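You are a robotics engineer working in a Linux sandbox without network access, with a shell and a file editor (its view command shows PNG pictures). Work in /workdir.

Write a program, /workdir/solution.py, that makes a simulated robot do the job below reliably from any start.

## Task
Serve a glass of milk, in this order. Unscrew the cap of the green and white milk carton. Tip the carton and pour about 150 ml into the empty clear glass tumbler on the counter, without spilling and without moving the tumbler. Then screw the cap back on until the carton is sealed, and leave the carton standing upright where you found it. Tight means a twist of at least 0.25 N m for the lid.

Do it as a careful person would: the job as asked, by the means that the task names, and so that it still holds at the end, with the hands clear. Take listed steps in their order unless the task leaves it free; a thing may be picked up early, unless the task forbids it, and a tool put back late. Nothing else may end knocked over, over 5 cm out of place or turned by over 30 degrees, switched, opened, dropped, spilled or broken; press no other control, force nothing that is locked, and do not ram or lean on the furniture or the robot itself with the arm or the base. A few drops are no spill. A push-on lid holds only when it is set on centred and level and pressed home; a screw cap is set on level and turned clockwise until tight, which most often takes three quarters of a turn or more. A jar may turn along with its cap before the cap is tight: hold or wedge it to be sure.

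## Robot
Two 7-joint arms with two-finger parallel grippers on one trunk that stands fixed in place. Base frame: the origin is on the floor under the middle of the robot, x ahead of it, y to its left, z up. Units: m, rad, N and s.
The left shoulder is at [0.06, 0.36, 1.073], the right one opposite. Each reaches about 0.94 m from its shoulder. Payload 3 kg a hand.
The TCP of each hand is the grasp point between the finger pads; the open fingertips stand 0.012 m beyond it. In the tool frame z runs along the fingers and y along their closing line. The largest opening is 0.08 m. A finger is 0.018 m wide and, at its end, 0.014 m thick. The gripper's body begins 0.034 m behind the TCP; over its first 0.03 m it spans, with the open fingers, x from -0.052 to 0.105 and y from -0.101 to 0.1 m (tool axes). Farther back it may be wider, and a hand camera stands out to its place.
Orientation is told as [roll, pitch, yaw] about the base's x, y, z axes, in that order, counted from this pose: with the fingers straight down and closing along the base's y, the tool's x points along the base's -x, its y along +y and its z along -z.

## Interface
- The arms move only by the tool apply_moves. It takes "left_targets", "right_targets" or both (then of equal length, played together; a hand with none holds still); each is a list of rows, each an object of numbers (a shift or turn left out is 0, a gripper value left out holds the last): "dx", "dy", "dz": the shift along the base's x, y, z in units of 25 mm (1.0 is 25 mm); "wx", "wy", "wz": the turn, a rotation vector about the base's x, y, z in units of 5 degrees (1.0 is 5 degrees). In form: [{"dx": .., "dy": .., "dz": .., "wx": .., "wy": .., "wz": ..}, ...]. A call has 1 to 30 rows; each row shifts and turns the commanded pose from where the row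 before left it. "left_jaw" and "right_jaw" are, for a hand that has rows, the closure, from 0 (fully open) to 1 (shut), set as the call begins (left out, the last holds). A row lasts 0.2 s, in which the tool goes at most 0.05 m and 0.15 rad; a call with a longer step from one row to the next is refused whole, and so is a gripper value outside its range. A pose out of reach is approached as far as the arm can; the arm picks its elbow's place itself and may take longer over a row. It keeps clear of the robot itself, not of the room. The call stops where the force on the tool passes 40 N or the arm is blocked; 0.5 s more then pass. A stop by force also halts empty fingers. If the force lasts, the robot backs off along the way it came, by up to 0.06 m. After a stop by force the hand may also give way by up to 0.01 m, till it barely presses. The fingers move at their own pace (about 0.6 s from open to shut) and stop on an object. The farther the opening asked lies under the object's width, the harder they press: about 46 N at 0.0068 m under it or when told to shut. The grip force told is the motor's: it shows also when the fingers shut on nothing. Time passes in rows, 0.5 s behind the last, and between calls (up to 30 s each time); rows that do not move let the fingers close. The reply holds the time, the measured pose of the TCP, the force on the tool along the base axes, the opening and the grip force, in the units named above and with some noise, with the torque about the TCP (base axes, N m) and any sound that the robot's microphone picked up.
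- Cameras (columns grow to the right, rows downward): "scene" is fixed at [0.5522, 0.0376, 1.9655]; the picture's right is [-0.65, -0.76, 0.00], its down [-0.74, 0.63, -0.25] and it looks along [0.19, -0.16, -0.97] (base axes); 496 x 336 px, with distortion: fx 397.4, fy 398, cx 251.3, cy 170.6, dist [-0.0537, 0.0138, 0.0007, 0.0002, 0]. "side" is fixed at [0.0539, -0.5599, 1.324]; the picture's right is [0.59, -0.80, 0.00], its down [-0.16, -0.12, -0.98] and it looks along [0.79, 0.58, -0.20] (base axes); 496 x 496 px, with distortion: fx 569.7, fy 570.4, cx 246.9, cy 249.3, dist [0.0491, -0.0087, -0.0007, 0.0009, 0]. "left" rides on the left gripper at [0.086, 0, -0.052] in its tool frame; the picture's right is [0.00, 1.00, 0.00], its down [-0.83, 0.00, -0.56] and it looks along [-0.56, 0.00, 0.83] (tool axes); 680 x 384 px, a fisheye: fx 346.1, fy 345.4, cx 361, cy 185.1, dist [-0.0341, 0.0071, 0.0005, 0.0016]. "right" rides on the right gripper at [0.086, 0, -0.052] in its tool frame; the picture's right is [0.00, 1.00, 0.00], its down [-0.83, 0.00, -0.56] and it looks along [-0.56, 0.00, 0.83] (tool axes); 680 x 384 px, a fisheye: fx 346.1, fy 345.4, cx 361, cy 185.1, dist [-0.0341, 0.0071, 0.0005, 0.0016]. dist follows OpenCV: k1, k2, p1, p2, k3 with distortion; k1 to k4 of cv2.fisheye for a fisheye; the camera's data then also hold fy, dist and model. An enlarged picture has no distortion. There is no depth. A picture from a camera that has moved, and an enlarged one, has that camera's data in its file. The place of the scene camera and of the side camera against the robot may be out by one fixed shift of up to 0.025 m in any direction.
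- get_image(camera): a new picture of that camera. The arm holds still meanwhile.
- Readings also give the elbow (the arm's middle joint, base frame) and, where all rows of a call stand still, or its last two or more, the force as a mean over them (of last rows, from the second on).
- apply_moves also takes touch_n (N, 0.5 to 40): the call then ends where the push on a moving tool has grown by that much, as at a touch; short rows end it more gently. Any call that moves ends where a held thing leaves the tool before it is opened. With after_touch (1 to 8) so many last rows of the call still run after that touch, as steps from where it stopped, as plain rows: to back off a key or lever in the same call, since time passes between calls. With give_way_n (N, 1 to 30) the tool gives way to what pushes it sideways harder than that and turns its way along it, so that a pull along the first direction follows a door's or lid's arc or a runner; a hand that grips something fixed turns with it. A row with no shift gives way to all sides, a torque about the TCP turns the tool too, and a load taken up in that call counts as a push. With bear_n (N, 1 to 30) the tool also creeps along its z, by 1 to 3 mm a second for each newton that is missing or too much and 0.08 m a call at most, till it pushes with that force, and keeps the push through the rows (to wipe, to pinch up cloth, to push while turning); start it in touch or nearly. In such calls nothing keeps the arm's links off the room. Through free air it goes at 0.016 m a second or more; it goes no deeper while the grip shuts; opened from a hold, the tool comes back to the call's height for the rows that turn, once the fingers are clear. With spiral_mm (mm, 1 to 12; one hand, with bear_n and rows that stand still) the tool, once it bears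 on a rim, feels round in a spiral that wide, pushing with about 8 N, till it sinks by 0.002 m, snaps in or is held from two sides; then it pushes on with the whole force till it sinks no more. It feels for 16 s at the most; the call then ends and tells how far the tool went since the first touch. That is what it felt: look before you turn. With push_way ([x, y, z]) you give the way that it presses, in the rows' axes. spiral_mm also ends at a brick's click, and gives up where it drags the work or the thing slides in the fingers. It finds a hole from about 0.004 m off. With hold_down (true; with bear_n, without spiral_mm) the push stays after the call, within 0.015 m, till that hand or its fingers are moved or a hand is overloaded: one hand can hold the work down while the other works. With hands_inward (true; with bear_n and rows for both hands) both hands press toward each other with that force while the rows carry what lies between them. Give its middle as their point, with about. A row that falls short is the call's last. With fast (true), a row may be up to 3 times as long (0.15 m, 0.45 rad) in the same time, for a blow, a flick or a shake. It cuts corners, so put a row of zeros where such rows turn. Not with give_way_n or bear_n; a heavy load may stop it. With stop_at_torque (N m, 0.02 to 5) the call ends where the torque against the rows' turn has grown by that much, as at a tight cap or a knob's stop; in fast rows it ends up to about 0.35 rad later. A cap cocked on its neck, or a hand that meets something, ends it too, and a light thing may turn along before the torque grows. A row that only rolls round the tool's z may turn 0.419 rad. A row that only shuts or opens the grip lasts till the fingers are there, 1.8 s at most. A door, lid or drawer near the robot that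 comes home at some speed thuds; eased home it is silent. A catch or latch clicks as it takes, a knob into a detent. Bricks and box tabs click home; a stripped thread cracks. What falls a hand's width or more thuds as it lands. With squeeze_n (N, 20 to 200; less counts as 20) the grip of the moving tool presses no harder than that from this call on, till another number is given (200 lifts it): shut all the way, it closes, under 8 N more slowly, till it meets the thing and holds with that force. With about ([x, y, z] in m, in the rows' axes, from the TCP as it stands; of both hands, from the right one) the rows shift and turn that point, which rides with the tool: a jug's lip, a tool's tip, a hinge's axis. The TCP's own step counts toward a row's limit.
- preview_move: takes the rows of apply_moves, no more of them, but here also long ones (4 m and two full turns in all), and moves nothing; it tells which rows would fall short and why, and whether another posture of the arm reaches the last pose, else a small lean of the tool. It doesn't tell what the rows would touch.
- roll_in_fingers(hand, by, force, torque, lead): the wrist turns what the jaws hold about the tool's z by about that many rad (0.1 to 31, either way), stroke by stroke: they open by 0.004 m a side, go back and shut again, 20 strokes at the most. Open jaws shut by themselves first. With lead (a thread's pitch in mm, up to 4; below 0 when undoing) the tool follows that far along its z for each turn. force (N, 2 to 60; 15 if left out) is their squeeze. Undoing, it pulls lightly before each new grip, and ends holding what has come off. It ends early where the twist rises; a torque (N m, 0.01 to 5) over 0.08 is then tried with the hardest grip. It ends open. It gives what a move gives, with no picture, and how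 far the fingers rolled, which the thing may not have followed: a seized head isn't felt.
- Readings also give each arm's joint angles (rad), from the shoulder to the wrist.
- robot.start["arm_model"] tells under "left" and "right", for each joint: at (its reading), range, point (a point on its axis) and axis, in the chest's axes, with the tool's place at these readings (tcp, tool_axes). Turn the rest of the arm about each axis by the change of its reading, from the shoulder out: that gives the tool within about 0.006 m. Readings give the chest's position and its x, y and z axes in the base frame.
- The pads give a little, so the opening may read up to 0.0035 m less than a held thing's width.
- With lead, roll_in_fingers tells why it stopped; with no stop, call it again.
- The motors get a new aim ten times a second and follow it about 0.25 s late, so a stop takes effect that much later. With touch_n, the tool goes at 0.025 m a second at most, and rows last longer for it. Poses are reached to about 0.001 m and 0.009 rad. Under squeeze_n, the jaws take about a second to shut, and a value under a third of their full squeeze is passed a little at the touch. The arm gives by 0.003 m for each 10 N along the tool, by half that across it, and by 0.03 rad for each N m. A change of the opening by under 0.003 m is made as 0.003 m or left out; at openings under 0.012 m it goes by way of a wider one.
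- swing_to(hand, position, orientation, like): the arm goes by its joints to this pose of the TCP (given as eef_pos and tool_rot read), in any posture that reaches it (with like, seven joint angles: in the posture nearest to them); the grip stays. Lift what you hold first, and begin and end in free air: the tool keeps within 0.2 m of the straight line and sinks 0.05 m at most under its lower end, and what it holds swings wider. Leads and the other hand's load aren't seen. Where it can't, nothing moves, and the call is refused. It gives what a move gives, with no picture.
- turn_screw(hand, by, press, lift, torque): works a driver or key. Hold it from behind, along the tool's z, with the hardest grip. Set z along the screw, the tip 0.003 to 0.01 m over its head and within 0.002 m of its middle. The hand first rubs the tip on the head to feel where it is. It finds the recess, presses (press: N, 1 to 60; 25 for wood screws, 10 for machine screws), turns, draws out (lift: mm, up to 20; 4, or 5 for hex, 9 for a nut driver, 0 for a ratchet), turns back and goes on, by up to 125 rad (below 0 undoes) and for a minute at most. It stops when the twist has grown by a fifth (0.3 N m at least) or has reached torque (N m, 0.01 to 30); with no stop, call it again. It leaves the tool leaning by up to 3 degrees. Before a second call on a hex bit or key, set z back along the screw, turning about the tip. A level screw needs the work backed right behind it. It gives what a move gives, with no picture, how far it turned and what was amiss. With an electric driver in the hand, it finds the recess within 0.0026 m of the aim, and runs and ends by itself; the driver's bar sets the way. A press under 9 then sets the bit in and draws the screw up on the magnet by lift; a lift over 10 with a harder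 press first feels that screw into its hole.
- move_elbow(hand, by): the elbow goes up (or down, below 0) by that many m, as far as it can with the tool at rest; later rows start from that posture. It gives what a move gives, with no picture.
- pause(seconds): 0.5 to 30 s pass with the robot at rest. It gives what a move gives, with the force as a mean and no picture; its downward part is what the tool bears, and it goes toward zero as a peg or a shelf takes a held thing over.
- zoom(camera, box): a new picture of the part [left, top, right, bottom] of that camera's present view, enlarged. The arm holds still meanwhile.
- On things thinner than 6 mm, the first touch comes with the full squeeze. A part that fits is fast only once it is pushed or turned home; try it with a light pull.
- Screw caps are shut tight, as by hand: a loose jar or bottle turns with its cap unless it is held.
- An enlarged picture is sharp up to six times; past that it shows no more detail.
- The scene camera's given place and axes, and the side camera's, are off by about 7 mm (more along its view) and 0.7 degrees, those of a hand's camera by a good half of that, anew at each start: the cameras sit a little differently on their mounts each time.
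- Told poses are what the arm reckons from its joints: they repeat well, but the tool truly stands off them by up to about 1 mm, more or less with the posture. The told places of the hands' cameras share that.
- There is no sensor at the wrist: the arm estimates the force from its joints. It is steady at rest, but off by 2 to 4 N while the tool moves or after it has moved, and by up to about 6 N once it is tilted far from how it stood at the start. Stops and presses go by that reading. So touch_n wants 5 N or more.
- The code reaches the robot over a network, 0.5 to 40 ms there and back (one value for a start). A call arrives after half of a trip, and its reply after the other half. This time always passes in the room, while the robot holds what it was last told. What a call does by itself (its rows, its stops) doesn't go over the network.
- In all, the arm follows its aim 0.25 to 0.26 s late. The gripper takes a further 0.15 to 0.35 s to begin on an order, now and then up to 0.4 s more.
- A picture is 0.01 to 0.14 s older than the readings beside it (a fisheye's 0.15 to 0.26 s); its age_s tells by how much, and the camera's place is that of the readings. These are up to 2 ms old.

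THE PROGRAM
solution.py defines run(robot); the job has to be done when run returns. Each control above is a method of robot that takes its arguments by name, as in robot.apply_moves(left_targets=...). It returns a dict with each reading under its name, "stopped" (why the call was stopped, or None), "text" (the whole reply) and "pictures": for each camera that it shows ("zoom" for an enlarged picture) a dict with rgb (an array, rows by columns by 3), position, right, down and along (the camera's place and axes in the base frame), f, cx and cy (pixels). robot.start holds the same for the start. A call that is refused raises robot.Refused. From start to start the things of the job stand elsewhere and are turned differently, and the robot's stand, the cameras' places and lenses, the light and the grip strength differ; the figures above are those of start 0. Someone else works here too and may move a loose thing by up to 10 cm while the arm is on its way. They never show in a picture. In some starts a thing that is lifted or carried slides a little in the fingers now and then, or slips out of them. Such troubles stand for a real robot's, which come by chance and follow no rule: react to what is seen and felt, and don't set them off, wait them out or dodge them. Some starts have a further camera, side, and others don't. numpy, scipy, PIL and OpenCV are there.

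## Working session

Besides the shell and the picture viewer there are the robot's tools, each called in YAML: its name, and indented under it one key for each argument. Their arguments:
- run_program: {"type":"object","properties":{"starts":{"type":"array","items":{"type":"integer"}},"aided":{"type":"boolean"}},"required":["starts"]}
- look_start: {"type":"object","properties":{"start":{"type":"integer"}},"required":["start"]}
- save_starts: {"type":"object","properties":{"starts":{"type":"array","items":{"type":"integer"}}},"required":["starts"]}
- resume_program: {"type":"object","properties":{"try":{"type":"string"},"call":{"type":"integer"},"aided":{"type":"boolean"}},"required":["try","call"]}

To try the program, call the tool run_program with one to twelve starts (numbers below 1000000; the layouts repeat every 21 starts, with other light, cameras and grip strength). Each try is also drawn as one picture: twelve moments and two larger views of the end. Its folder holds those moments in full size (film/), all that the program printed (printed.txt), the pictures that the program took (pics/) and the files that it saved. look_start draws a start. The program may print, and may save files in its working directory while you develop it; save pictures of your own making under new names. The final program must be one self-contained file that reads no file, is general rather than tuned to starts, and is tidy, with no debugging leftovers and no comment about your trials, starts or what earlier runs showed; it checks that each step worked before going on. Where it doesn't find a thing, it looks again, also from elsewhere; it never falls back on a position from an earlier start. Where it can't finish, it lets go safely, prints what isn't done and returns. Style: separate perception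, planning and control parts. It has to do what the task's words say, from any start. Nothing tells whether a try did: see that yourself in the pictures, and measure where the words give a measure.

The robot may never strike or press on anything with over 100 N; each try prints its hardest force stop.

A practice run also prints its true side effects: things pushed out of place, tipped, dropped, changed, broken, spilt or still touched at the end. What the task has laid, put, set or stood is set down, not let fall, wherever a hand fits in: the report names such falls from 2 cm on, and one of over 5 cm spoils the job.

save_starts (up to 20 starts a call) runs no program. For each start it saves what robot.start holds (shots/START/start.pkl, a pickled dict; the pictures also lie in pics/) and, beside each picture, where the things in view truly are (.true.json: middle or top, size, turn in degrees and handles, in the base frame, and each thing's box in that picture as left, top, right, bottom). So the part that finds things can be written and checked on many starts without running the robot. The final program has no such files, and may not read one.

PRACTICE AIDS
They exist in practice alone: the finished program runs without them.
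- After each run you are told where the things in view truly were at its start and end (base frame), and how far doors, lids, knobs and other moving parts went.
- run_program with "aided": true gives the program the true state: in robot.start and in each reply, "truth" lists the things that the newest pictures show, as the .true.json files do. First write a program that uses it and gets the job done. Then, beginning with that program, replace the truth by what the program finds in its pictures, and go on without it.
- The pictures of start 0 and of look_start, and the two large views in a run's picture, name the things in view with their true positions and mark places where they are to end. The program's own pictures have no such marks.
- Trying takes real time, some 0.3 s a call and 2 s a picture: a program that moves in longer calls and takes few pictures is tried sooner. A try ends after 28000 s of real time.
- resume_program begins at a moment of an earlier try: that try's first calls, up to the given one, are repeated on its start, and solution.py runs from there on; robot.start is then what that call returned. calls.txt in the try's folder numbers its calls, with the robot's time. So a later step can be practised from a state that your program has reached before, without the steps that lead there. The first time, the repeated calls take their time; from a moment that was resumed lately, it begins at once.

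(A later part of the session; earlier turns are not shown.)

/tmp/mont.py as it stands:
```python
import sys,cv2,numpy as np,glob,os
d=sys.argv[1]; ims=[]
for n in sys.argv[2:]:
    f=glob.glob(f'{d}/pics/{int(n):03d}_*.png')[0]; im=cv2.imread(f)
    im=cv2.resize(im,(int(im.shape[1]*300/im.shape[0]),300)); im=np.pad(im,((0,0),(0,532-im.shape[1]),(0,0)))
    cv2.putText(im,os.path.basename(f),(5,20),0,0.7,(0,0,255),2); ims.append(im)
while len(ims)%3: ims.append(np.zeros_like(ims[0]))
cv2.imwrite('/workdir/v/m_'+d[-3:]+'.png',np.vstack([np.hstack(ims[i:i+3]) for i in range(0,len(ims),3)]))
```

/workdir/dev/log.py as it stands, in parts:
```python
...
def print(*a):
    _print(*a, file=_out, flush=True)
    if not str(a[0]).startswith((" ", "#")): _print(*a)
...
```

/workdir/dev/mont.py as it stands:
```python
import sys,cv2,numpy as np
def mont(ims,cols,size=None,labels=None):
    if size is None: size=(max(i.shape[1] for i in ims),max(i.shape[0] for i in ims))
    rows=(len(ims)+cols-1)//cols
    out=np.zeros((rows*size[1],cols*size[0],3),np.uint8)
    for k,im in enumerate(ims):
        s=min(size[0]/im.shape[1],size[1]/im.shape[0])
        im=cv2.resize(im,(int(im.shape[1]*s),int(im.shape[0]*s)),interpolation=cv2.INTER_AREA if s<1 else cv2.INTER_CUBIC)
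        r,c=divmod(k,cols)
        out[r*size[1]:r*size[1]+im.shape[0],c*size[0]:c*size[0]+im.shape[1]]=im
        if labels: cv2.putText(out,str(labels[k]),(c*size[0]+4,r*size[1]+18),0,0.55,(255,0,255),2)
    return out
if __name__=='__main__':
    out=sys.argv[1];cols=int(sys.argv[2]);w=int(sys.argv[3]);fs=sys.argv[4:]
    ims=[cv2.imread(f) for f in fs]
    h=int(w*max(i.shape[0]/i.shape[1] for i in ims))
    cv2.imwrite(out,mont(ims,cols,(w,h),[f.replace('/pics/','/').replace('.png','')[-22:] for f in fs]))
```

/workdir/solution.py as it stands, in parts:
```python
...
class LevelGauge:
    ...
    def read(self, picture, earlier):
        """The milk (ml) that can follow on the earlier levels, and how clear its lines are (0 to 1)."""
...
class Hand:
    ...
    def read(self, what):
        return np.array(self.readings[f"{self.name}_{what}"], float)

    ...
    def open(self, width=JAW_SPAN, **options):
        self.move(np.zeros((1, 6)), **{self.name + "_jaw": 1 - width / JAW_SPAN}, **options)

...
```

View /workdir/v/m_273.png

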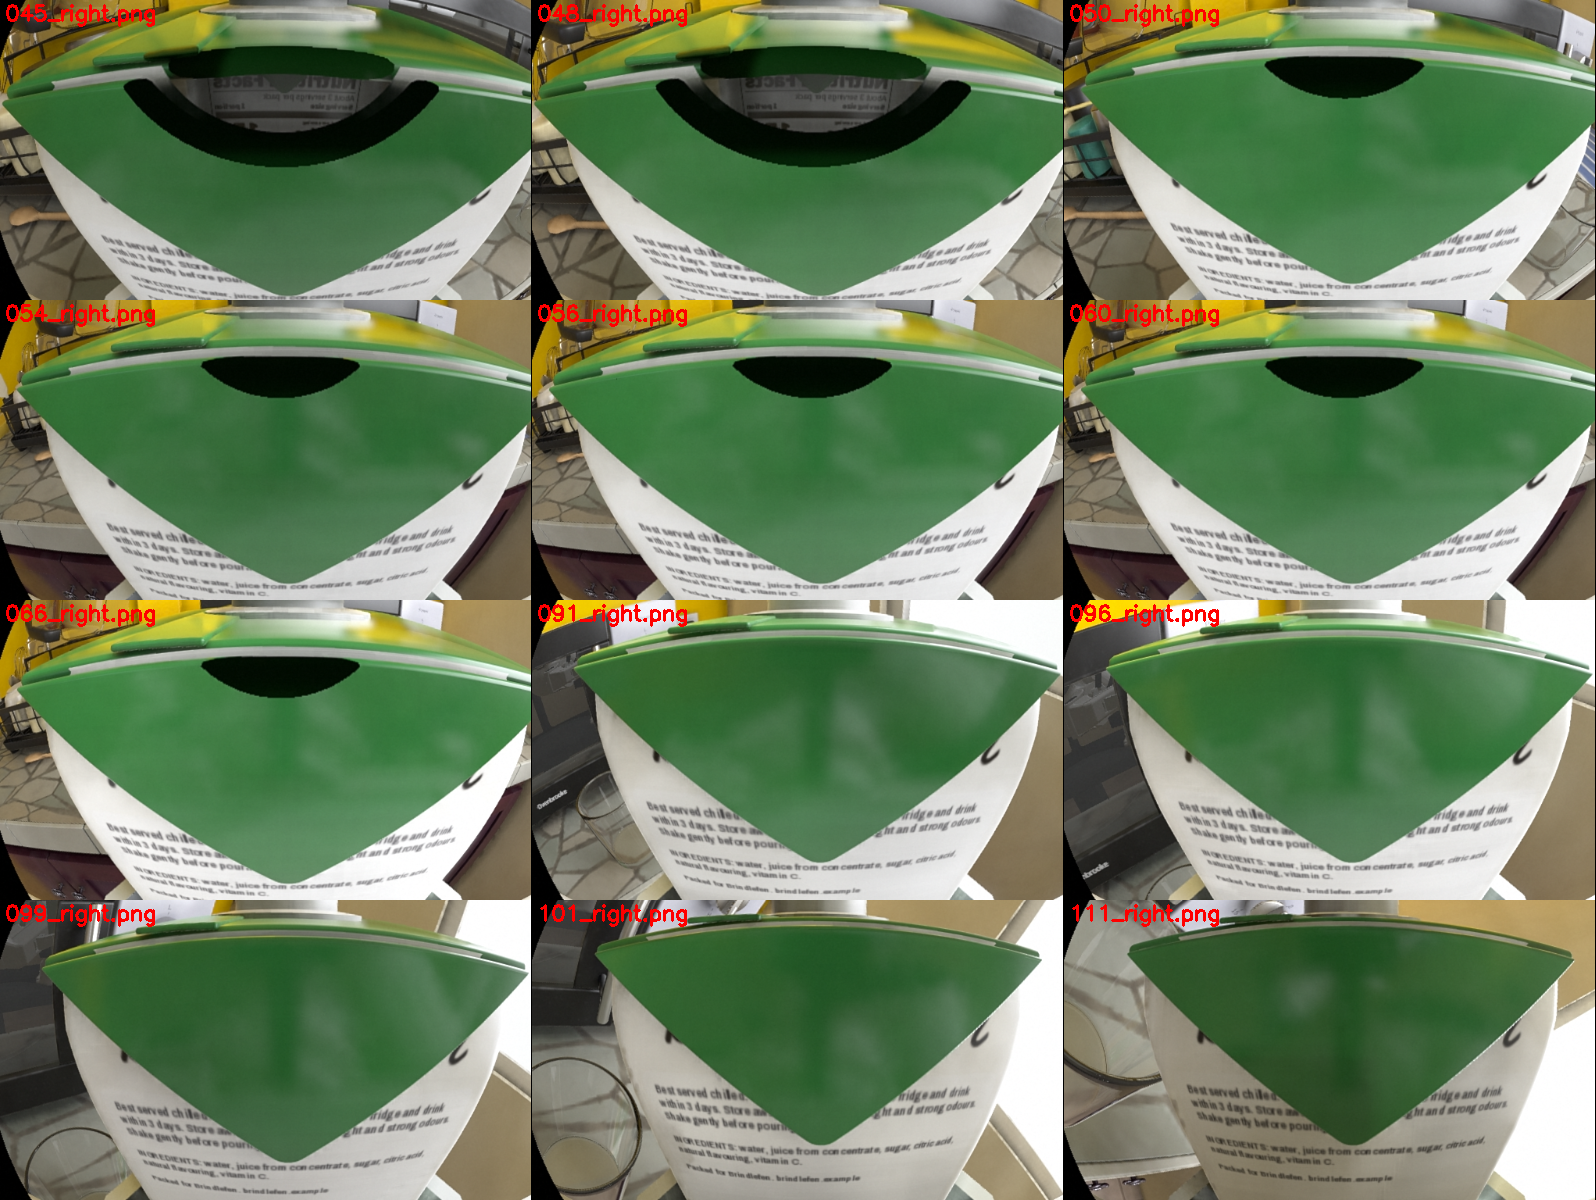

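```bash
cd /workdir/dev; OMP_NUM_THREADS=2 python t72.py 052 273 170 2>&1 | tail -25; grep -n "def grasp\|def carton_grips\|GRIP_\|def .*grasp" ../src/c_plan.py | head; sed -n 1,120p ../src/c_plan.py
```

```text
048_right.png q=1.00 [0. 0.] 0.0 False
050_right.png q=0.91 [-0.579  0.27 ] -2.1 True
054_right.png q=1.00 [-0.565  0.286] -2.1 False
056_right.png q=1.00 [-0.565  0.286] -2.1 False
060_right.png q=1.00 [-0.568  0.31 ] -2.0 False
066_right.png q=1.00 [-0.568  0.31 ] -2.0 False
091_right.png q=0.87 [-1.519  0.504] -5.9 True
096_right.png q=1.00 [-1.543  0.53 ] -5.9 False
099_right.png q=0.99 [-1.554  0.471] -6.0 False
101_right.png q=0.94 [-2.214  0.611] -9.3 True
111_right.png q=0.98 [-2.214  0.611] -9.3 False
118_right.png q=0.98 [-2.216  0.62 ] -9.3 False
126_right.png q=0.98 [-2.221  0.641] -9.3 False
133_right.png q=0.98 [-2.218  0.66 ] -9.3 False
163_right.png q=0.98 [-2.225  0.686] -9.2 False
166_right.png q=0.97 [-2.625  0.806] -10.8 True
3:GRIP_HEIGHTS = (0.140, 0.153)   # the higher one passes over the glass
4:GRIP_SHORT = 0.005          # the TCP stays this far short of the carton's axis
193:def grasp_pose(carton, yaw, neck):
198:def reach_poses(grasp, scene):
359:    def _grasps(scene, holders):
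361:        for height, holder, yaw in itertools.product(GRIP_HEIGHTS, holders, yaws[np.abs(yaws) < np.radians(80)]):
362:            neck = np.array([NECK_HEIGHT - height, 0.0, GRIP_SHORT])
365:    def _holds(self, hand, scene, grasp, neck, ends):
376:        cost += 50 * (grasp[2] - COUNTER_Z - GRIP_HEIGHTS[0])
391:    def _carries(grasp, end):
# ----------------------------------------------------------------------------- planning

GRIP_HEIGHTS = (0.140, 0.153)   # the higher one passes over the glass
GRIP_SHORT = 0.005          # the TCP stays this far short of the carton's axis
CARRY_LIFT = 0.020
STAND_OFF = 0.130
FULL_TILT = np.radians(105)
HOVER = 0.050               # the helper looks at neck or cap with its TCP this far above
CAP_GRIP = 0.0135           # from the cap's rim up to the TCP that holds it
CRAMPED = 6.0               # cost from which on the carton is first moved to a better place
BLOCKED = 100.0             # cost of a path that cannot be taken

# Place of the left hand's camera, and yaw, pitch and spin (degrees) of its tool; the right hand mirrors them.
SURVEY_EYES = ((0.47, 0.25, 1.33, -25, 20, 0), (0.58, 0.28, 1.31, -55, 8, 0), (0.54, 0.06, 1.30, 15, 15, 0),
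               (0.70, 0.00, 1.36, -15, 55, 180), (0.72, 0.26, 1.36, 0, 52, 180))

# Balls (tool-frame centre and radius) that wrap the hand, and points on the held carton.
HAND_BALLS = np.array(
    [(x, y, z, 0.020) for x in (-0.012, 0.012) for y in (-0.085, -0.045, 0, 0.045, 0.085) for z in (-0.056, -0.09)]
    + [(0.086, 0, -0.054, 0.022), (0.06, 0, -0.085, 0.014)]
    + [(-0.038, y, z, 0.014) for y in (-0.01, 0.01) for z in (-0.055, -0.08)]
    + [(0, side * y, z, radius) for side in (-1, 1)
       for y, z, radius in ((0.06, -0.13, 0.03), (0.047, 0, 0.012), (0.055, -0.025, 0.014))])
CARTON_FROM_NECK = np.array(
    [(h - NECK_HEIGHT, a * CARTON_SIDE / 2, b * CARTON_SIDE / 2)
     for h in np.linspace(0, SHOULDER_HEIGHT + 0.003, 9) for a in (-1, 0, 1) for b in (-1, 0, 1) if a or b])


def angle_about(axis, u, v):
    u, v = (w - np.multiply.outer(w @ axis, axis) for w in (u, v))
    return np.arctan2(np.cross(u, v) @ axis, np.sum(u * v, -1))


def two_turns(outer, inner, start, end, branch):
    """Angles about two axes at right angles that take start to end; nan where there are none."""
    a, b = end @ outer, start @ inner
    rest = np.sum(start * start, -1) - a ** 2 - b ** 2
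    middle = (np.multiply.outer(a, outer) + np.multiply.outer(b, inner)
              + np.multiply.outer(branch * np.sqrt(np.where(rest > 0, rest, np.nan)), np.cross(outer, inner)))
    return angle_about(outer, middle, end), angle_about(inner, start, middle)


class ArmModel:
    """Kinematics of one arm, for batches of postures, with balls that wrap its links."""

    def __init__(self, model, chest):
        self.home = np.array(model["at"])
        self.low, self.high = np.array(model["range"]).T
        self.point = np.array(model["point"]) + chest
        self.axis = unit(np.array(model["axis"]))
        self.tcp = np.array(model["tcp"]) + chest
        self.axes = nearest_rotation(np.array(model["tool_axes"]).T)
        self.cross = np.cross(np.eye(3), self.axis[:, None, :])
        self.ball_link, self.ball_centre, self.ball_radius = map(np.array, zip(*self._link_balls()))

    def _link_balls(self):
        shoulder, upper, elbow, wrist = self.point[1:5]
        fore = self.axis[4] * np.sign(self.axis[4] @ (wrist - elbow))
        hinge, tool = self.axis[5], self.axes[:, 2]
        offset = self.tcp - wrist - tool * (tool @ (self.tcp - wrist))
        return ([(2, shoulder + t * (upper - shoulder), 0.07) for t in (0.5, 1.0)]
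                + [(3, elbow + t * self.axis[3], 0.07) for t in (-0.05, 0.05)]
                + [(4, wrist - t * fore, 0.062) for t in (0.31, 0.25, 0.2)]
                + [(4, wrist - t * fore + 0.08 * hinge, 0.04) for t in (0.17, 0.12, 0.07)]
                + [(4, wrist + t * hinge, 0.058) for t in (0.035, 0.075)]
                + [(5, wrist, 0.058), (5, wrist + offset / 2 - 0.02 * tool, 0.052)]
                + [(5, wrist + offset + t * tool, 0.052) for t in (-0.035, 0.0, 0.035)]
                + [(6, self.tcp - 0.13 * tool, 0.052)])

    def _turns(self, joint, angle):
        k = self.cross[joint]
        return np.eye(3) + np.sin(angle)[:, None, None] * k + (1 - np.cos(angle))[:, None, None] * (k @ k)

    def _frames(self, q):
        turned, moved, frames = np.eye(3), 0.0, []
        for joint, point in enumerate(self.point):
            own = self._turns(joint, q[:, joint] - self.home[joint])
            moved = moved + (turned @ (point - own @ point)[..., None])[..., 0]
            turned = turned @ own
            frames.append((turned, moved))
        return (np.stack(part, 1) for part in zip(*frames))

    def balls(self, q):
        turned, moved = self._frames(q.reshape(-1, 7))
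        centres = np.einsum("nkij,kj->nki", turned[:, self.ball_link], self.ball_centre) + moved[:, self.ball_link]
        return centres.reshape(q.shape[:-1] + (-1, 3))

    def freedom(self, q):
        """How far (rad) a posture is from the joint limits and from the stretched elbow."""
        return np.minimum(np.minimum(q - self.low, self.high - q).min(-1), q[..., 3] - 0.5)

    def postures(self, pose, count=60):
        """Postures that reach a pose, in closed form for a sweep of the last joint."""
        last = np.tile(np.linspace(self.low[6], self.high[6], count), 4) - self.home[6]
        wrist_branch, shoulder_branch = np.repeat([[1, 1, -1, -1], [1, -1, 1, -1]], count, axis=1)
        shoulder, elbow, wrist, axis = self.point[0], self.point[3], self.point[4], self.axis
        back = lambda m: m.transpose(0, 2, 1)
        whole = pose_axes(pose) @ self.axes.T
        six = whole @ back(self._turns(6, last))
        wrist_now = pose[:3] + whole @ (self.point[6] - self.tcp) + six @ (wrist - self.point[6])
        u, v = wrist - elbow, shoulder - elbow
        cosine = (u @ u + v @ v - np.sum((wrist_now - shoulder) ** 2, 1)) / (2 * np.sqrt((u @ u) * (v @ v)))
        bend = angle_about(axis[3], u, v)
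        t4 = bend - np.sign(bend) * np.arccos(np.where(np.abs(cosine) < 1, cosine, np.nan))
        t5, t6 = two_turns(axis[4], axis[5], np.einsum("nji,nj->ni", six, shoulder - wrist_now),
                           back(self._turns(3, t4)) @ v - u, wrist_branch)
        three = six @ back(self._turns(3, t4) @ self._turns(4, t5) @ self._turns(5, t6))
        t1, t2 = two_turns(axis[0], axis[1], axis[2], three @ axis[2], shoulder_branch)
        t3 = angle_about(axis[2], axis[3], back(self._turns(0, t1) @ self._turns(1, t2)) @ three @ axis[3])
        q = (np.column_stack([t1, t2, t3, t4, t5, t6, last]) + self.home - self.low) % (2 * np.pi) + self.low
        return q[np.all(q <= self.high, 1) & (np.abs(q[:, 0]) < 1.8)]

    def follow(self, q, poses):
        """Postures along paths with the least joint motion, as the arm itself takes them, and their freedom."""
        q = np.broadcast_to(q, (len(poses), 7)).copy()
        axes, path, freedom = pose_axes(poses), [], []
        for k in range(poses.shape[1]):
            for _ in range(4):
                turned, moved = self._frames(q)
                tcp = turned[:, 6] @ self.tcp + moved[:, 6]
```

run_program:
  starts: [283,284,285,286,287,288,289,290,291,292,293,294]

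```text
start 283: the program ran to its end; ended at 354 s after 231 calls; force stops 0; side effects: none; picture: runs/053_start283/film.png
truly, at the start (base frame, m): milk carton middle [0.846, 0.066, 1.016], turned -100.0 degrees; tumbler middle [0.788, -0.258, 0.946], turned -96.0 degrees; microwave power dial middle [0.9, -0.353, 1.094], turned to 180.0 degrees (shut 0.0, open 180.0)
truly, at the end (base frame, m): milk carton middle [0.844, 0.067, 1.016], turned -101.0 degrees; tumbler middle [0.788, -0.258, 0.946], turned -96.0 degrees
truly, parts that move: microwave power dial turns from 0 (shut) to 180 (open) degrees: 180 at the start, 180 to 180 on the way, 180 at the end; microwave door turns from 0 (shut) to 100 (open) degrees: 0 at the start, 0 to 0 on the way, 0 at the end; microwave timer dial turns from 0 (shut) to 300 (open) degrees: 0 at the start, 0 to 0 on the way, 0 at the end; microwave turntable turns from 0 (shut) to 90 (open) degrees: 0 at the start, 0 to 0 on the way, 0 at the end
The glass holds about 158 ml.

start 284: the program ran to its end; ended at 308 s after 214 calls; force stops 0; side effects: none; picture: runs/053_start284/film.png
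truly, at the start (base frame, m): milk carton middle [0.778, 0.069, 1.016], turned -57.0 degrees; tumbler middle [0.774, -0.247, 0.946], turned -137.0 degrees; lid middle [0.778, 0.069, 1.131], turned -57.0 degrees; microwave power dial middle [0.9, -0.404, 1.094], turned to 180.0 degrees (shut 0.0, open 180.0)
truly, at the end (base frame, m): milk carton middle [0.777, 0.068, 1.016], turned -57.0 degrees; tumbler middle [0.774, -0.247, 0.946], turned -137.0 degrees
truly, parts that move: microwave power dial turns from 0 (shut) to 180 (open) degrees: 180 at the start, 180 to 180 on the way, 180 at the end; microwave door turns from 0 (shut) to 100 (open) degrees: 0 at the start, 0 to 0 on the way, 0 at the end; microwave timer dial turns from 0 (shut) to 300 (open) degrees: 0 at the start, 0 to 0 on the way, 0 at the end; microwave turntable turns from 0 (shut) to 90 (open) degrees: 0 at the start, 0 to 0 on the way, 0 at the end
The glass holds about 153 ml.

start 285: the program ran to its end; ended at 594 s after 361 calls; force stops 0; side effects: none; picture: runs/053_start285/film.png
truly, at the start (base frame, m): milk carton middle [0.855, 0.026, 1.016], turned -46.0 degrees; tumbler middle [0.833, -0.139, 0.946], turned -20.0 degrees; lid middle [0.855, 0.026, 1.131], turned -46.0 degrees; yellow spoon middle [0.979, 0.344, 1.052], turned 0.0 degrees
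truly, at the end (base frame, m): milk carton middle [0.854, 0.026, 1.016], turned -46.0 degrees; tumbler middle [0.833, -0.139, 0.946], turned -20.0 degrees
truly, parts that move: microwave door turns from 0 (shut) to 100 (open) degrees: 0 at the start, 0 to 0 on the way, 0 at the end; microwave power dial turns from 0 (shut) to 180 (open) degrees: 180 at the start, 180 to 180 on the way, 180 at the end; microwave timer dial turns from 0 (shut) to 300 (open) degrees: 0 at the start, 0 to 0 on the way, 0 at the end; microwave turntable turns from 0 (shut) to 90 (open) degrees: 0 at the start, 0 to 0 on the way, 0 at the end
An attempt to put the carton back was broken off: what the left hand held has slipped.
The glass holds about 154 ml.

start 286: the program ran to its end; ended at 310 s after 230 calls; force stops 0; side effects: none; picture: runs/053_start286/film.png
truly, at the start (base frame, m): milk carton middle [0.76, 0.071, 1.016], turned 41.0 degrees; tumbler middle [0.694, -0.189, 0.946], turned -87.0 degrees; lid middle [0.76, 0.071, 1.131], turned 41.0 degrees; microwave power dial middle [0.85, -0.403, 1.094], turned to 180.0 degrees (shut 0.0, open 180.0); microwave door middle [0.878, -0.174, 1.041], turned to 0.0 degrees (shut 0.0, open 100.0)
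truly, at the end (base frame, m): milk carton middle [0.759, 0.07, 1.016], turned 41.0 degrees; tumbler middle [0.694, -0.189, 0.946], turned -87.0 degrees
truly, parts that move: microwave power dial turns from 0 (shut) to 180 (open) degrees: 180 at the start, 180 to 180 on the way, 180 at the end; microwave door turns from 0 (shut) to 100 (open) degrees: 0 at the start, 0 to 0 on the way, 0 at the end; microwave timer dial turns from 0 (shut) to 300 (open) degrees: 0 at the start, 0 to 0 on the way, 0 at the end; microwave turntable turns from 0 (shut) to 90 (open) degrees: 0 at the start, 0 to 0 on the way, 0 at the end
The glass holds about 158 ml.

start 287: the program ran to its end; ended at 322 s after 235 calls; force stops 0; side effects: none; picture: runs/053_start287/film.png
truly, at the start (base frame, m): milk carton middle [0.91, 0.067, 1.016], turned -59.0 degrees; tumbler middle [0.873, -0.103, 0.946], turned 155.0 degrees
truly, at the end (base frame, m): milk carton middle [0.912, 0.069, 1.016], turned -60.0 degrees; tumbler middle [0.873, -0.103, 0.946], turned 155.0 degrees
truly, parts that move: microwave door turns from 0 (shut) to 100 (open) degrees: 0 at the start, 0 to 0 on the way, 0 at the end; microwave power dial turns from 0 (shut) to 180 (open) degrees: 180 at the start, 180 to 180 on the way, 180 at the end; microwave timer dial turns from 0 (shut) to 300 (open) degrees: 0 at the start, 0 to 0 on the way, 0 at the end; microwave turntable turns from 0 (shut) to 90 (open) degrees: 0 at the start, 0 to 0 on the way, 0 at the end
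The glass holds about 149 ml.

start 288: the program ran to its end; ended at 320 s after 240 calls; force stops 0; side effects: none; picture: runs/053_start288/film.png
truly, at the start (base frame, m): milk carton middle [0.8, 0.104, 1.016], turned 129.0 degrees; tumbler middle [0.733, -0.114, 0.946], turned 118.0 degrees; lid middle [0.8, 0.104, 1.131], turned 129.0 degrees
truly, at the end (base frame, m): milk carton middle [0.799, 0.101, 1.016], turned 128.0 degrees; tumbler middle [0.733, -0.114, 0.946], turned 118.0 degrees
truly, parts that move: microwave door turns from 0 (shut) to 100 (open) degrees: 0 at the start, 0 to 0 on the way, 0 at the end; microwave power dial turns from 0 (shut) to 180 (open) degrees: 180 at the start, 180 to 180 on the way, 180 at the end; microwave timer dial turns from 0 (shut) to 300 (open) degrees: 0 at the start, 0 to 0 on the way, 0 at the end; microwave turntable turns from 0 (shut) to 90 (open) degrees: 0 at the start, 0 to 0 on the way, 0 at the end
The glass holds about 149 ml.

start 289: the program ran to its end; ended at 320 s after 236 calls; force stops 0; side effects: none; picture: runs/053_start289/film.png
truly, at the start (base frame, m): milk carton middle [0.705, 0.04, 1.016], turned -97.0 degrees; tumbler middle [0.748, -0.17, 0.946], turned 108.0 degrees; lid middle [0.705, 0.04, 1.131], turned -97.0 degrees; microwave door middle [0.878, -0.224, 1.041], turned to 0.0 degrees (shut 0.0, open 100.0); microwave power dial middle [0.85, -0.454, 1.094], turned to 180.0 degrees (shut 0.0, open 180.0)
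truly, at the end (base frame, m): milk carton middle [0.705, 0.039, 1.016], turned -96.0 degrees; tumbler middle [0.748, -0.17, 0.946], turned 108.0 degrees
truly, parts that move: microwave door turns from 0 (shut) to 100 (open) degrees: 0 at the start, 0 to 0 on the way, 0 at the end; microwave power dial turns from 0 (shut) to 180 (open) degrees: 180 at the start, 180 to 180 on the way, 180 at the end; microwave timer dial turns from 0 (shut) to 300 (open) degrees: 0 at the start, 0 to 0 on the way, 0 at the end; microwave turntable turns from 0 (shut) to 90 (open) degrees: 0 at the start, 0 to 0 on the way, 0 at the end
The glass holds about 156 ml.

start 290: the program ran to its end; ended at 437 s after 276 calls; force stops 0; side effects: none; picture: runs/053_start290/film.png
truly, at the start (base frame, m): milk carton middle [0.779, -0.017, 1.016], turned -98.0 degrees; tumbler middle [0.806, -0.287, 0.946], turned 8.0 degrees; lid middle [0.779, -0.017, 1.131], turned -98.0 degrees; yellow spoon middle [0.929, 0.294, 1.052], turned 0.0 degrees
truly, at the end (base frame, m): milk carton middle [0.777, -0.015, 1.016], turned -98.0 degrees; tumbler middle [0.806, -0.287, 0.946], turned 8.0 degrees
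truly, parts that move: microwave door turns from 0 (shut) to 100 (open) degrees: 0 at the start, 0 to 0 on the way, 0 at the end; microwave power dial turns from 0 (shut) to 180 (open) degrees: 180 at the start, 180 to 180 on the way, 180 at the end; microwave timer dial turns from 0 (shut) to 300 (open) degrees: 0 at the start, 0 to 0 on the way, 0 at the end; microwave turntable turns from 0 (shut) to 90 (open) degrees: 0 at the start, 0 to 0 on the way, 0 at the end
An attempt to unscrew the cap was broken off: what the left hand held has slipped.
The glass holds about 153 ml.

start 291: the program ran to its end; ended at 317 s after 216 calls; force stops 0; side effects: none; picture: runs/053_start291/film.png
truly, at the start (base frame, m): milk carton middle [0.784, 0.005, 1.016], turned 30.0 degrees; tumbler middle [0.797, -0.135, 0.946], turned 43.0 degrees; lid middle [0.784, 0.005, 1.131], turned 30.0 degrees
truly, at the end (base frame, m): milk carton middle [0.783, 0.005, 1.016], turned 29.0 degrees; tumbler middle [0.797, -0.135, 0.946], turned 43.0 degrees
truly, parts that move: microwave door turns from 0 (shut) to 100 (open) degrees: 0 at the start, 0 to 0 on the way, 0 at the end; microwave power dial turns from 0 (shut) to 180 (open) degrees: 180 at the start, 180 to 180 on the way, 180 at the end; microwave timer dial turns from 0 (shut) to 300 (open) degrees: 0 at the start, 0 to 0 on the way, 0 at the end; microwave turntable turns from 0 (shut) to 90 (open) degrees: 0 at the start, 0 to 0 on the way, 0 at the end
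The glass holds about 147 ml.

start 292: the program ran to its end; ended at 330 s after 225 calls; force stops 0; side effects: none; picture: runs/053_start292/film.png
truly, at the start (base frame, m): milk carton middle [0.796, 0.08, 1.016], turned 147.0 degrees; tumbler middle [0.754, -0.062, 0.946], turned 174.0 degrees; lid middle [0.796, 0.08, 1.131], turned 147.0 degrees
truly, at the end (base frame, m): milk carton middle [0.796, 0.079, 1.016], turned 148.0 degrees; tumbler middle [0.754, -0.062, 0.946], turned 174.0 degrees
truly, parts that move: microwave door turns from 0 (shut) to 100 (open) degrees: 0 at the start, 0 to 0 on the way, 0 at the end; microwave power dial turns from 0 (shut) to 180 (open) degrees: 180 at the start, 180 to 180 on the way, 180 at the end; microwave timer dial turns from 0 (shut) to 300 (open) degrees: 0 at the start, 0 to 0 on the way, 0 at the end; microwave turntable turns from 0 (shut) to 90 (open) degrees: 0 at the start, 0 to 0 on the way, 0 at the end
The glass holds about 153 ml.

start 293: the program ran to its end; ended at 323 s after 228 calls; force stops 0; side effects: none; picture: runs/053_start293/film.png
truly, at the start (base frame, m): milk carton middle [0.781, 0.103, 1.016], turned 84.0 degrees; tumbler middle [0.808, -0.237, 0.946], turned -113.0 degrees; lid middle [0.781, 0.103, 1.131], turned 84.0 degrees
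truly, at the end (base frame, m): milk carton middle [0.781, 0.104, 1.016], turned 84.0 degrees; tumbler middle [0.808, -0.237, 0.946], turned -113.0 degrees
truly, parts that move: microwave door turns from 0 (shut) to 100 (open) degrees: 0 at the start, 0 to 0 on the way, 0 at the end; microwave power dial turns from 0 (shut) to 180 (open) degrees: 180 at the start, 180 to 180 on the way, 180 at the end; microwave timer dial turns from 0 (shut) to 300 (open) degrees: 0 at the start, 0 to 0 on the way, 0 at the end; microwave turntable turns from 0 (shut) to 90 (open) degrees: 0 at the start, 0 to 0 on the way, 0 at the end
The glass holds about 156 ml.

start 294: the program ran to its end; ended at 318 s after 215 calls; force stops 0; side effects: none; picture: runs/053_start294/film.png
truly, at the start (base frame, m): milk carton middle [0.795, 0.083, 1.016], turned -10.0 degrees; tumbler middle [0.811, -0.273, 0.946], turned 152.0 degrees; lid middle [0.795, 0.083, 1.131], turned -10.0 degrees
truly, at the end (base frame, m): milk carton middle [0.794, 0.084, 1.016], turned -10.0 degrees; tumbler middle [0.811, -0.273, 0.946], turned 152.0 degrees
truly, parts that move: microwave door turns from 0 (shut) to 100 (open) degrees: 0 at the start, 0 to 0 on the way, 0 at the end; microwave power dial turns from 0 (shut) to 180 (open) degrees: 180 at the start, 180 to 180 on the way, 180 at the end; microwave timer dial turns from 0 (shut) to 300 (open) degrees: 0 at the start, 0 to 0 on the way, 0 at the end; microwave turntable turns from 0 (shut) to 90 (open) degrees: 0 at the start, 0 to 0 on the way, 0 at the end
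The glass holds about 151 ml.
```

```bash
cd /workdir; cmp solution.py /tmp/solution_c33a.py && cmp solution.py runs/053_start294/solution.py && echo "solution.py is the file that was run"
python - <<'E'
import cv2,glob,numpy as np
ims=[]
for d in sorted(glob.glob('/workdir/runs/053_*')):
    im=cv2.imread(d+'/film.png')[600:1000,0:640]; im=cv2.resize(im,(480,300)); cv2.putText(im,d[-3:],(5,25),0,.8,(0,0,255),2); ims.append(im)
cv2.imwrite('/workdir/v/ends_053.png',np.vstack([np.hstack(ims[i:i+3]) for i in range(0,12,3)]))
E
cd runs; for s in 285 290; do echo "== $s"; ls 053_start$s/pics/*.png | xargs -n1 basename | sed 's/.png//' | tr '\n' ' '; echo; done; sed -n 28,75p 053_start290/calls.txt | awk '{printf "%s:%s:%s ", $1,$2,substr($4,1,5)}'; echo; echo; sed -n 200,361p 053_start285/calls.txt | awk '{printf "%s:%s:%s ", $1,$2,substr($4,1,5)}'
```

```text
solution.py is the file that was run
== 285
000_left 000_right 000_scene 000_side 003_scene 005_left 007_left 010_left 013_left 015_left 020_right 023_right 025_right 028_right 030_right 037_scene 039_left 040_scene 042_scene 045_left 048_left 050_left 052_left 055_left 060_left 066_scene 068_left 070_left 073_left 075_left 078_left 083_right 085_right 087_right 090_right 092_right 099_scene 101_left 102_scene 104_scene 107_left 109_left 111_left 113_left 116_left 119_left 122_left 125_right 127_right 128_left 143_right 149_right 152_right 154_left 156_right 158_left 159_right 161_left 163_left 164_right 166_right 169_right 171_right 172_left 174_right 176_right 178_right 179_left 181_right 183_right 185_right 186_left 188_right 190_right 192_right 194_right 196_right 198_right 200_right 202_right 204_right 206_right 209_right 211_right 213_right 216_right 220_left 222_left 224_left 231_right 243_left 245_right 247_right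 248_left 297_left 311_left 316_scene 318_left 320_left 322_left 324_left 326_left 331_right 333_right 335_right 337_right 339_right 345_scene 347_left 349_left 351_left 353_left 355_left 359_right 362_right 364_right 366_right 368_right 374_scene 376_left 377_scene 379_scene 382_left 384_left 386_left 388_left 390_left 394_left 
== 290
000_left 000_right 000_scene 000_side 003_scene 005_left 007_left 010_left 013_left 015_left 020_right 023_right 025_right 028_right 030_right 037_scene 039_left 040_scene 042_scene 045_left 048_left 066_left 072_scene 074_left 076_left 079_left 081_left 084_left 089_right 091_right 094_right 096_right 099_right 105_scene 107_left 108_scene 110_scene 113_left 115_left 117_left 119_left 122_left 124_left 127_left 129_right 132_right 133_left 147_right 153_right 156_right 158_left 159_right 161_left 162_right 164_left 166_left 167_right 169_right 172_right 174_right 175_left 177_right 179_right 181_right 182_left 184_right 186_right 188_right 190_right 192_right 194_right 196_right 198_right 200_right 202_right 204_right 206_right 208_right 211_right 213_right 216_right 220_left 223_left 227_left 233_right 245_left 247_right 250_right 251_left 296_left 298_left 300_left 304_left 
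28:74.4:apply 29:78.9:swing 30:79.0:get_i 31:81.3:apply 32:81.3:get_i 33:81.4:get_i 34:83.2:apply 35:83.2:get_i 36:85.6:apply 37:86.9:apply 38:86.9:get_i 39:88.4:apply 40:88.4:get_i 41:90.4:apply 42:91.1:apply 43:91.9:apply 44:93.6:apply 45:94.3:apply 46:95.1:apply 47:95.8:apply 48:97.1:apply 49:98.4:apply 50:99.7:apply 51:100.6:apply 52:102.0:apply 53:103.1:apply 54:105.8:apply 55:105.9:get_i 56:107.8:apply 57:113.1:swing 58:113.8:apply 59:114.6:apply 60:114.6:get_i 61:117.0:apply 62:117.0:get_i 63:119.0:apply 64:119.0:get_i 65:121.8:apply 66:121.8:get_i 67:128.2:apply 68:128.2:get_i 69:130.5:apply 70:130.6:get_i 71:136.7:apply 72:138.1:swing 73:140.4:apply 74:140.5:get_i 75:142.4:apply 

200:326.8:apply 201:329.5:apply 202:331.5:apply 203:333.9:apply 204:335.6:apply 205:335.6:get_i 206:336.4:apply 207:337.9:apply 208:339.1:apply 209:340.2:apply 210:343.5:apply 211:345.1:apply 212:346.5:apply 213:349.8:apply 214:351.6:apply 215:353.9:apply 216:353.9:get_i 217:357.2:apply 218:357.2:get_i 219:362.8:apply 220:362.8:get_i 221:362.9:get_i 222:365.0:apply 223:366.6:apply 224:369.1:apply 225:370.4:apply 226:371.7:apply 227:374.8:apply 228:376.4:apply 229:378.9:apply 230:380.2:apply 231:381.5:apply 232:382.8:apply 233:383.5:apply 234:384.3:apply 235:385.0:apply 236:385.8:apply 237:386.6:apply 238:387.3:apply 239:388.1:apply 240:388.8:apply 241:389.5:apply 242:390.3:apply 243:391.1:apply 244:391.9:apply 245:392.6:apply 246:393.7:apply 247:399.2:apply 248:400.8:apply 249:401.8:apply 250:402.5:apply 251:403.2:apply 252:403.9:apply 253:404.6:apply 254:405.4:apply 255:406.1:apply 256:406.8:apply 257:407.5:apply 258:408.2:apply 259:409.0:apply 260:409.7:apply 261:410.4:apply 262:412.0:apply 263:412.7:apply 264:414.2:apply 265:417.6:apply 266:418.4:apply 267:418.4:get_i 268:420.1:apply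 269:420.9:apply 270:421.6:apply 271:422.7:apply 272:423.4:apply 273:424.2:apply 274:427.5:apply 275:431.2:apply 276:432.4:apply 277:434.2:apply 278:435.1:apply 279:437.8:apply 280:437.8:get_i 281:439.8:apply 282:443.4:swing 283:444.1:apply 284:444.9:apply 285:444.9:get_i 286:447.2:apply 287:447.2:get_i 288:449.2:apply 289:449.2:get_i 290:451.9:apply 291:451.9:get_i 292:458.2:apply 293:458.2:get_i 294:460.6:apply 295:460.6:get_i 296:466.8:apply 297:468.1:swing 298:470.6:apply 299:470.6:get_i 300:472.6:apply 301:472.6:get_i 302:475.3:apply 303:475.3:get_i 304:481.7:apply 305:481.7:get_i 306:484.0:apply 307:484.0:get_i 308:490.2:apply 309:491.7:swing 310:502.9:apply 311:503.6:apply 312:503.6:get_i 313:506.0:apply 314:506.0:get_i 315:507.9:apply 316:507.9:get_i 317:510.7:apply 318:510.7:get_i 319:517.0:apply 320:517.0:get_i 321:519.4:apply 322:519.4:get_i 323:525.5:apply 324:526.9:swing 325:529.2:apply 326:529.2:get_i 327:531.1:apply 328:531.1:get_i 329:533.9:apply 330:533.9:get_i 331:540.2:apply 332:540.2:get_i 333:542.6:apply 334:542.6:get_i 335:548.7:apply 336:550.1:swing 337:562.5:apply 338:566.0:swing 339:566.0:get_i 340:568.2:apply 341:568.2:get_i 342:568.2:get_i 343:570.0:apply 344:570.0:get_i 345:572.3:apply 346:574.2:apply 347:574.2:get_i 348:575.7:apply 349:575.7:get_i 350:577.4:apply 351:577.4:get_i 352:579.4:apply 353:579.4:get_i 354:580.9:apply 355:580.9:get_i 356:583.8:apply 357:584.9:apply 358:587.6:apply 359:587.6:get_i 360:589.8:apply 361:593.7:swing 
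```

View /workdir/v/ends_053.png

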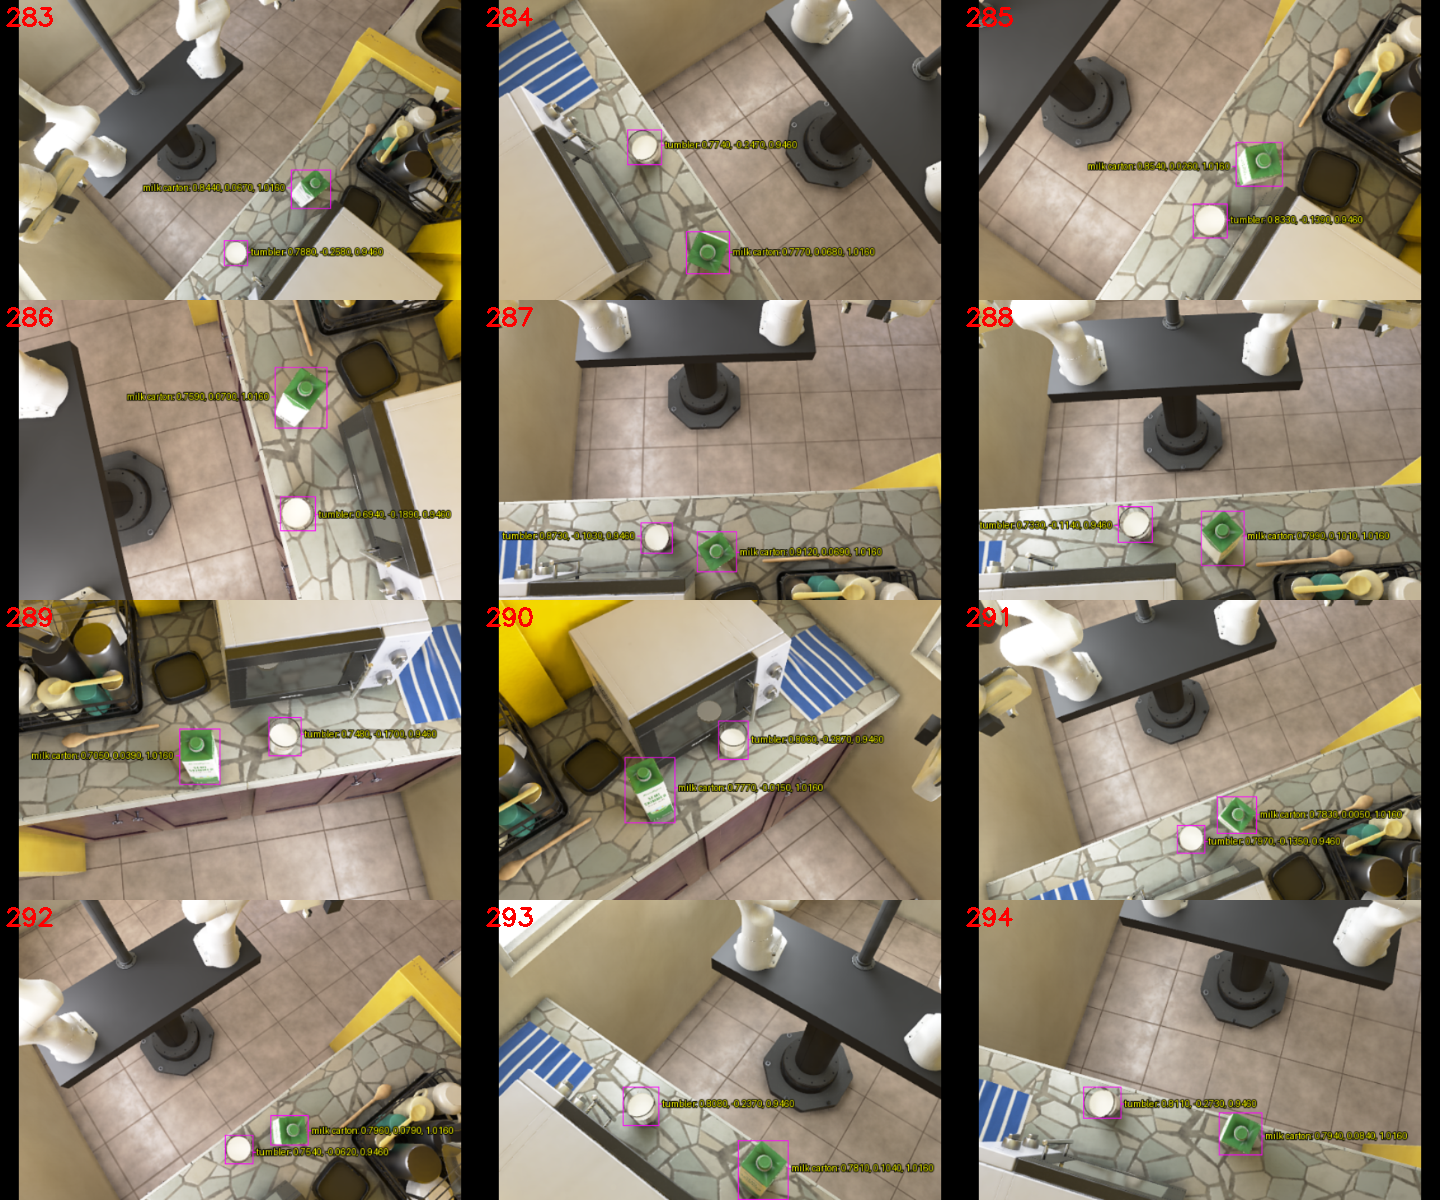

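View /workdir/runs/053_start285/film.png

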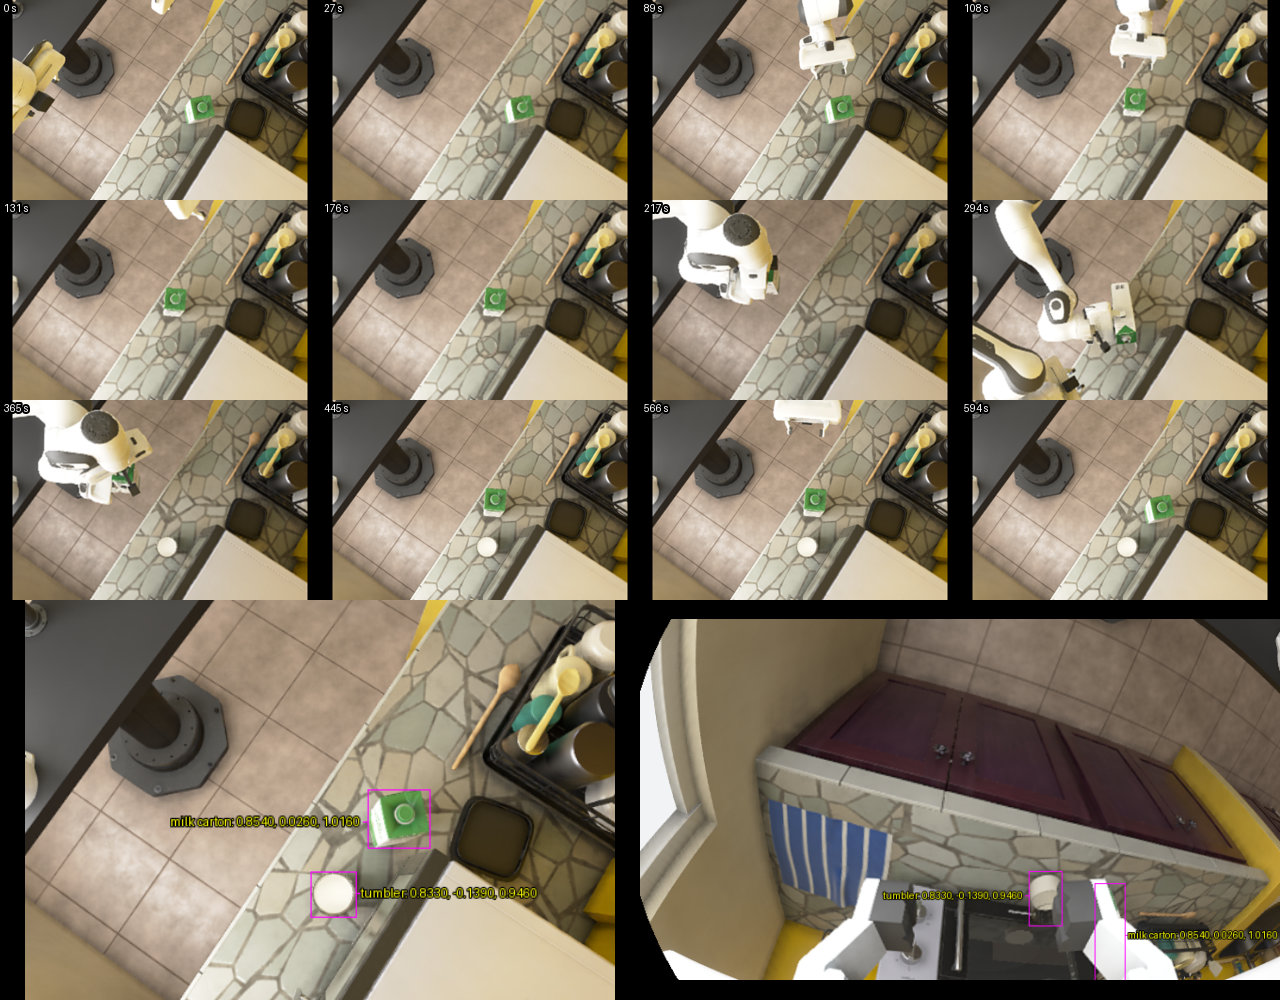

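```bash
cd /workdir/runs; python /tmp/mont.py 053_start285 107 128 186 224 248 297; python /tmp/mont.py 053_start290 45 48 66; cd ..; python - <<'E'
import cv2,numpy as np
cv2.imwrite('v/slips_053.png',np.vstack([cv2.imread('v/m_285.png'),cv2.imread('v/m_290.png')]))
E
echo "--- file checks"; grep -n "open(\|pickle\|truth\|imread\|imwrite\|np.load\|import os\|TODO\|debug" solution.py | grep -v "\.open(\|def open(" ; grep -n -i "trial\|earlier run\|start [0-9]" solution.py; awk 'length>120' solution.py | wc -l; grep -n "print(" solution.py; grep -n "^# -----" solution.py; python -c "import ast;ast.parse(open('solution.py').read());print('parses')"
echo "--- printed"; cat runs/05[23]_*/printed.txt | grep -v "glass holds" | sort | uniq -c; cat runs/05[23]_*/printed.txt | grep -o "about [0-9]* ml" | awk '{print $2}' | sort -n | tr '\n' ' '; echo; grep -il "refus" runs/05[23]_*/calls.txt
```

```text
--- file checks
0
1232:            print("Not done: pour the milk.")
1235:        print(f"The glass holds about {self.milk:.0f} ml.")
1244:                print(f"An attempt to {words} was broken off: {trouble}.")
1249:        print(f"Not done: {words}.")
1650:            print("Too much milk was poured.")
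79:# ----------------------------------------------------------------------------- geometry
135:# ----------------------------------------------------------------------------- perception
599:# ----------------------------------------------------------------------------- planning
1082:# ----------------------------------------------------------------------------- control: the hands
1199:# ----------------------------------------------------------------------------- control: the job
parses
--- printed
      1 An attempt to pour the milk was broken off: what the right hand held has slipped.
      1 An attempt to put the carton back was broken off: what the left hand held has slipped.
      1 An attempt to unscrew the cap was broken off: what the left hand held has slipped.
      1 An attempt to unscrew the cap was broken off: what the right hand held has slipped.
146 147 147 149 149 151 151 151 153 153 153 153 153 153 154 154 156 156 156 156 156 158 158 158 
```

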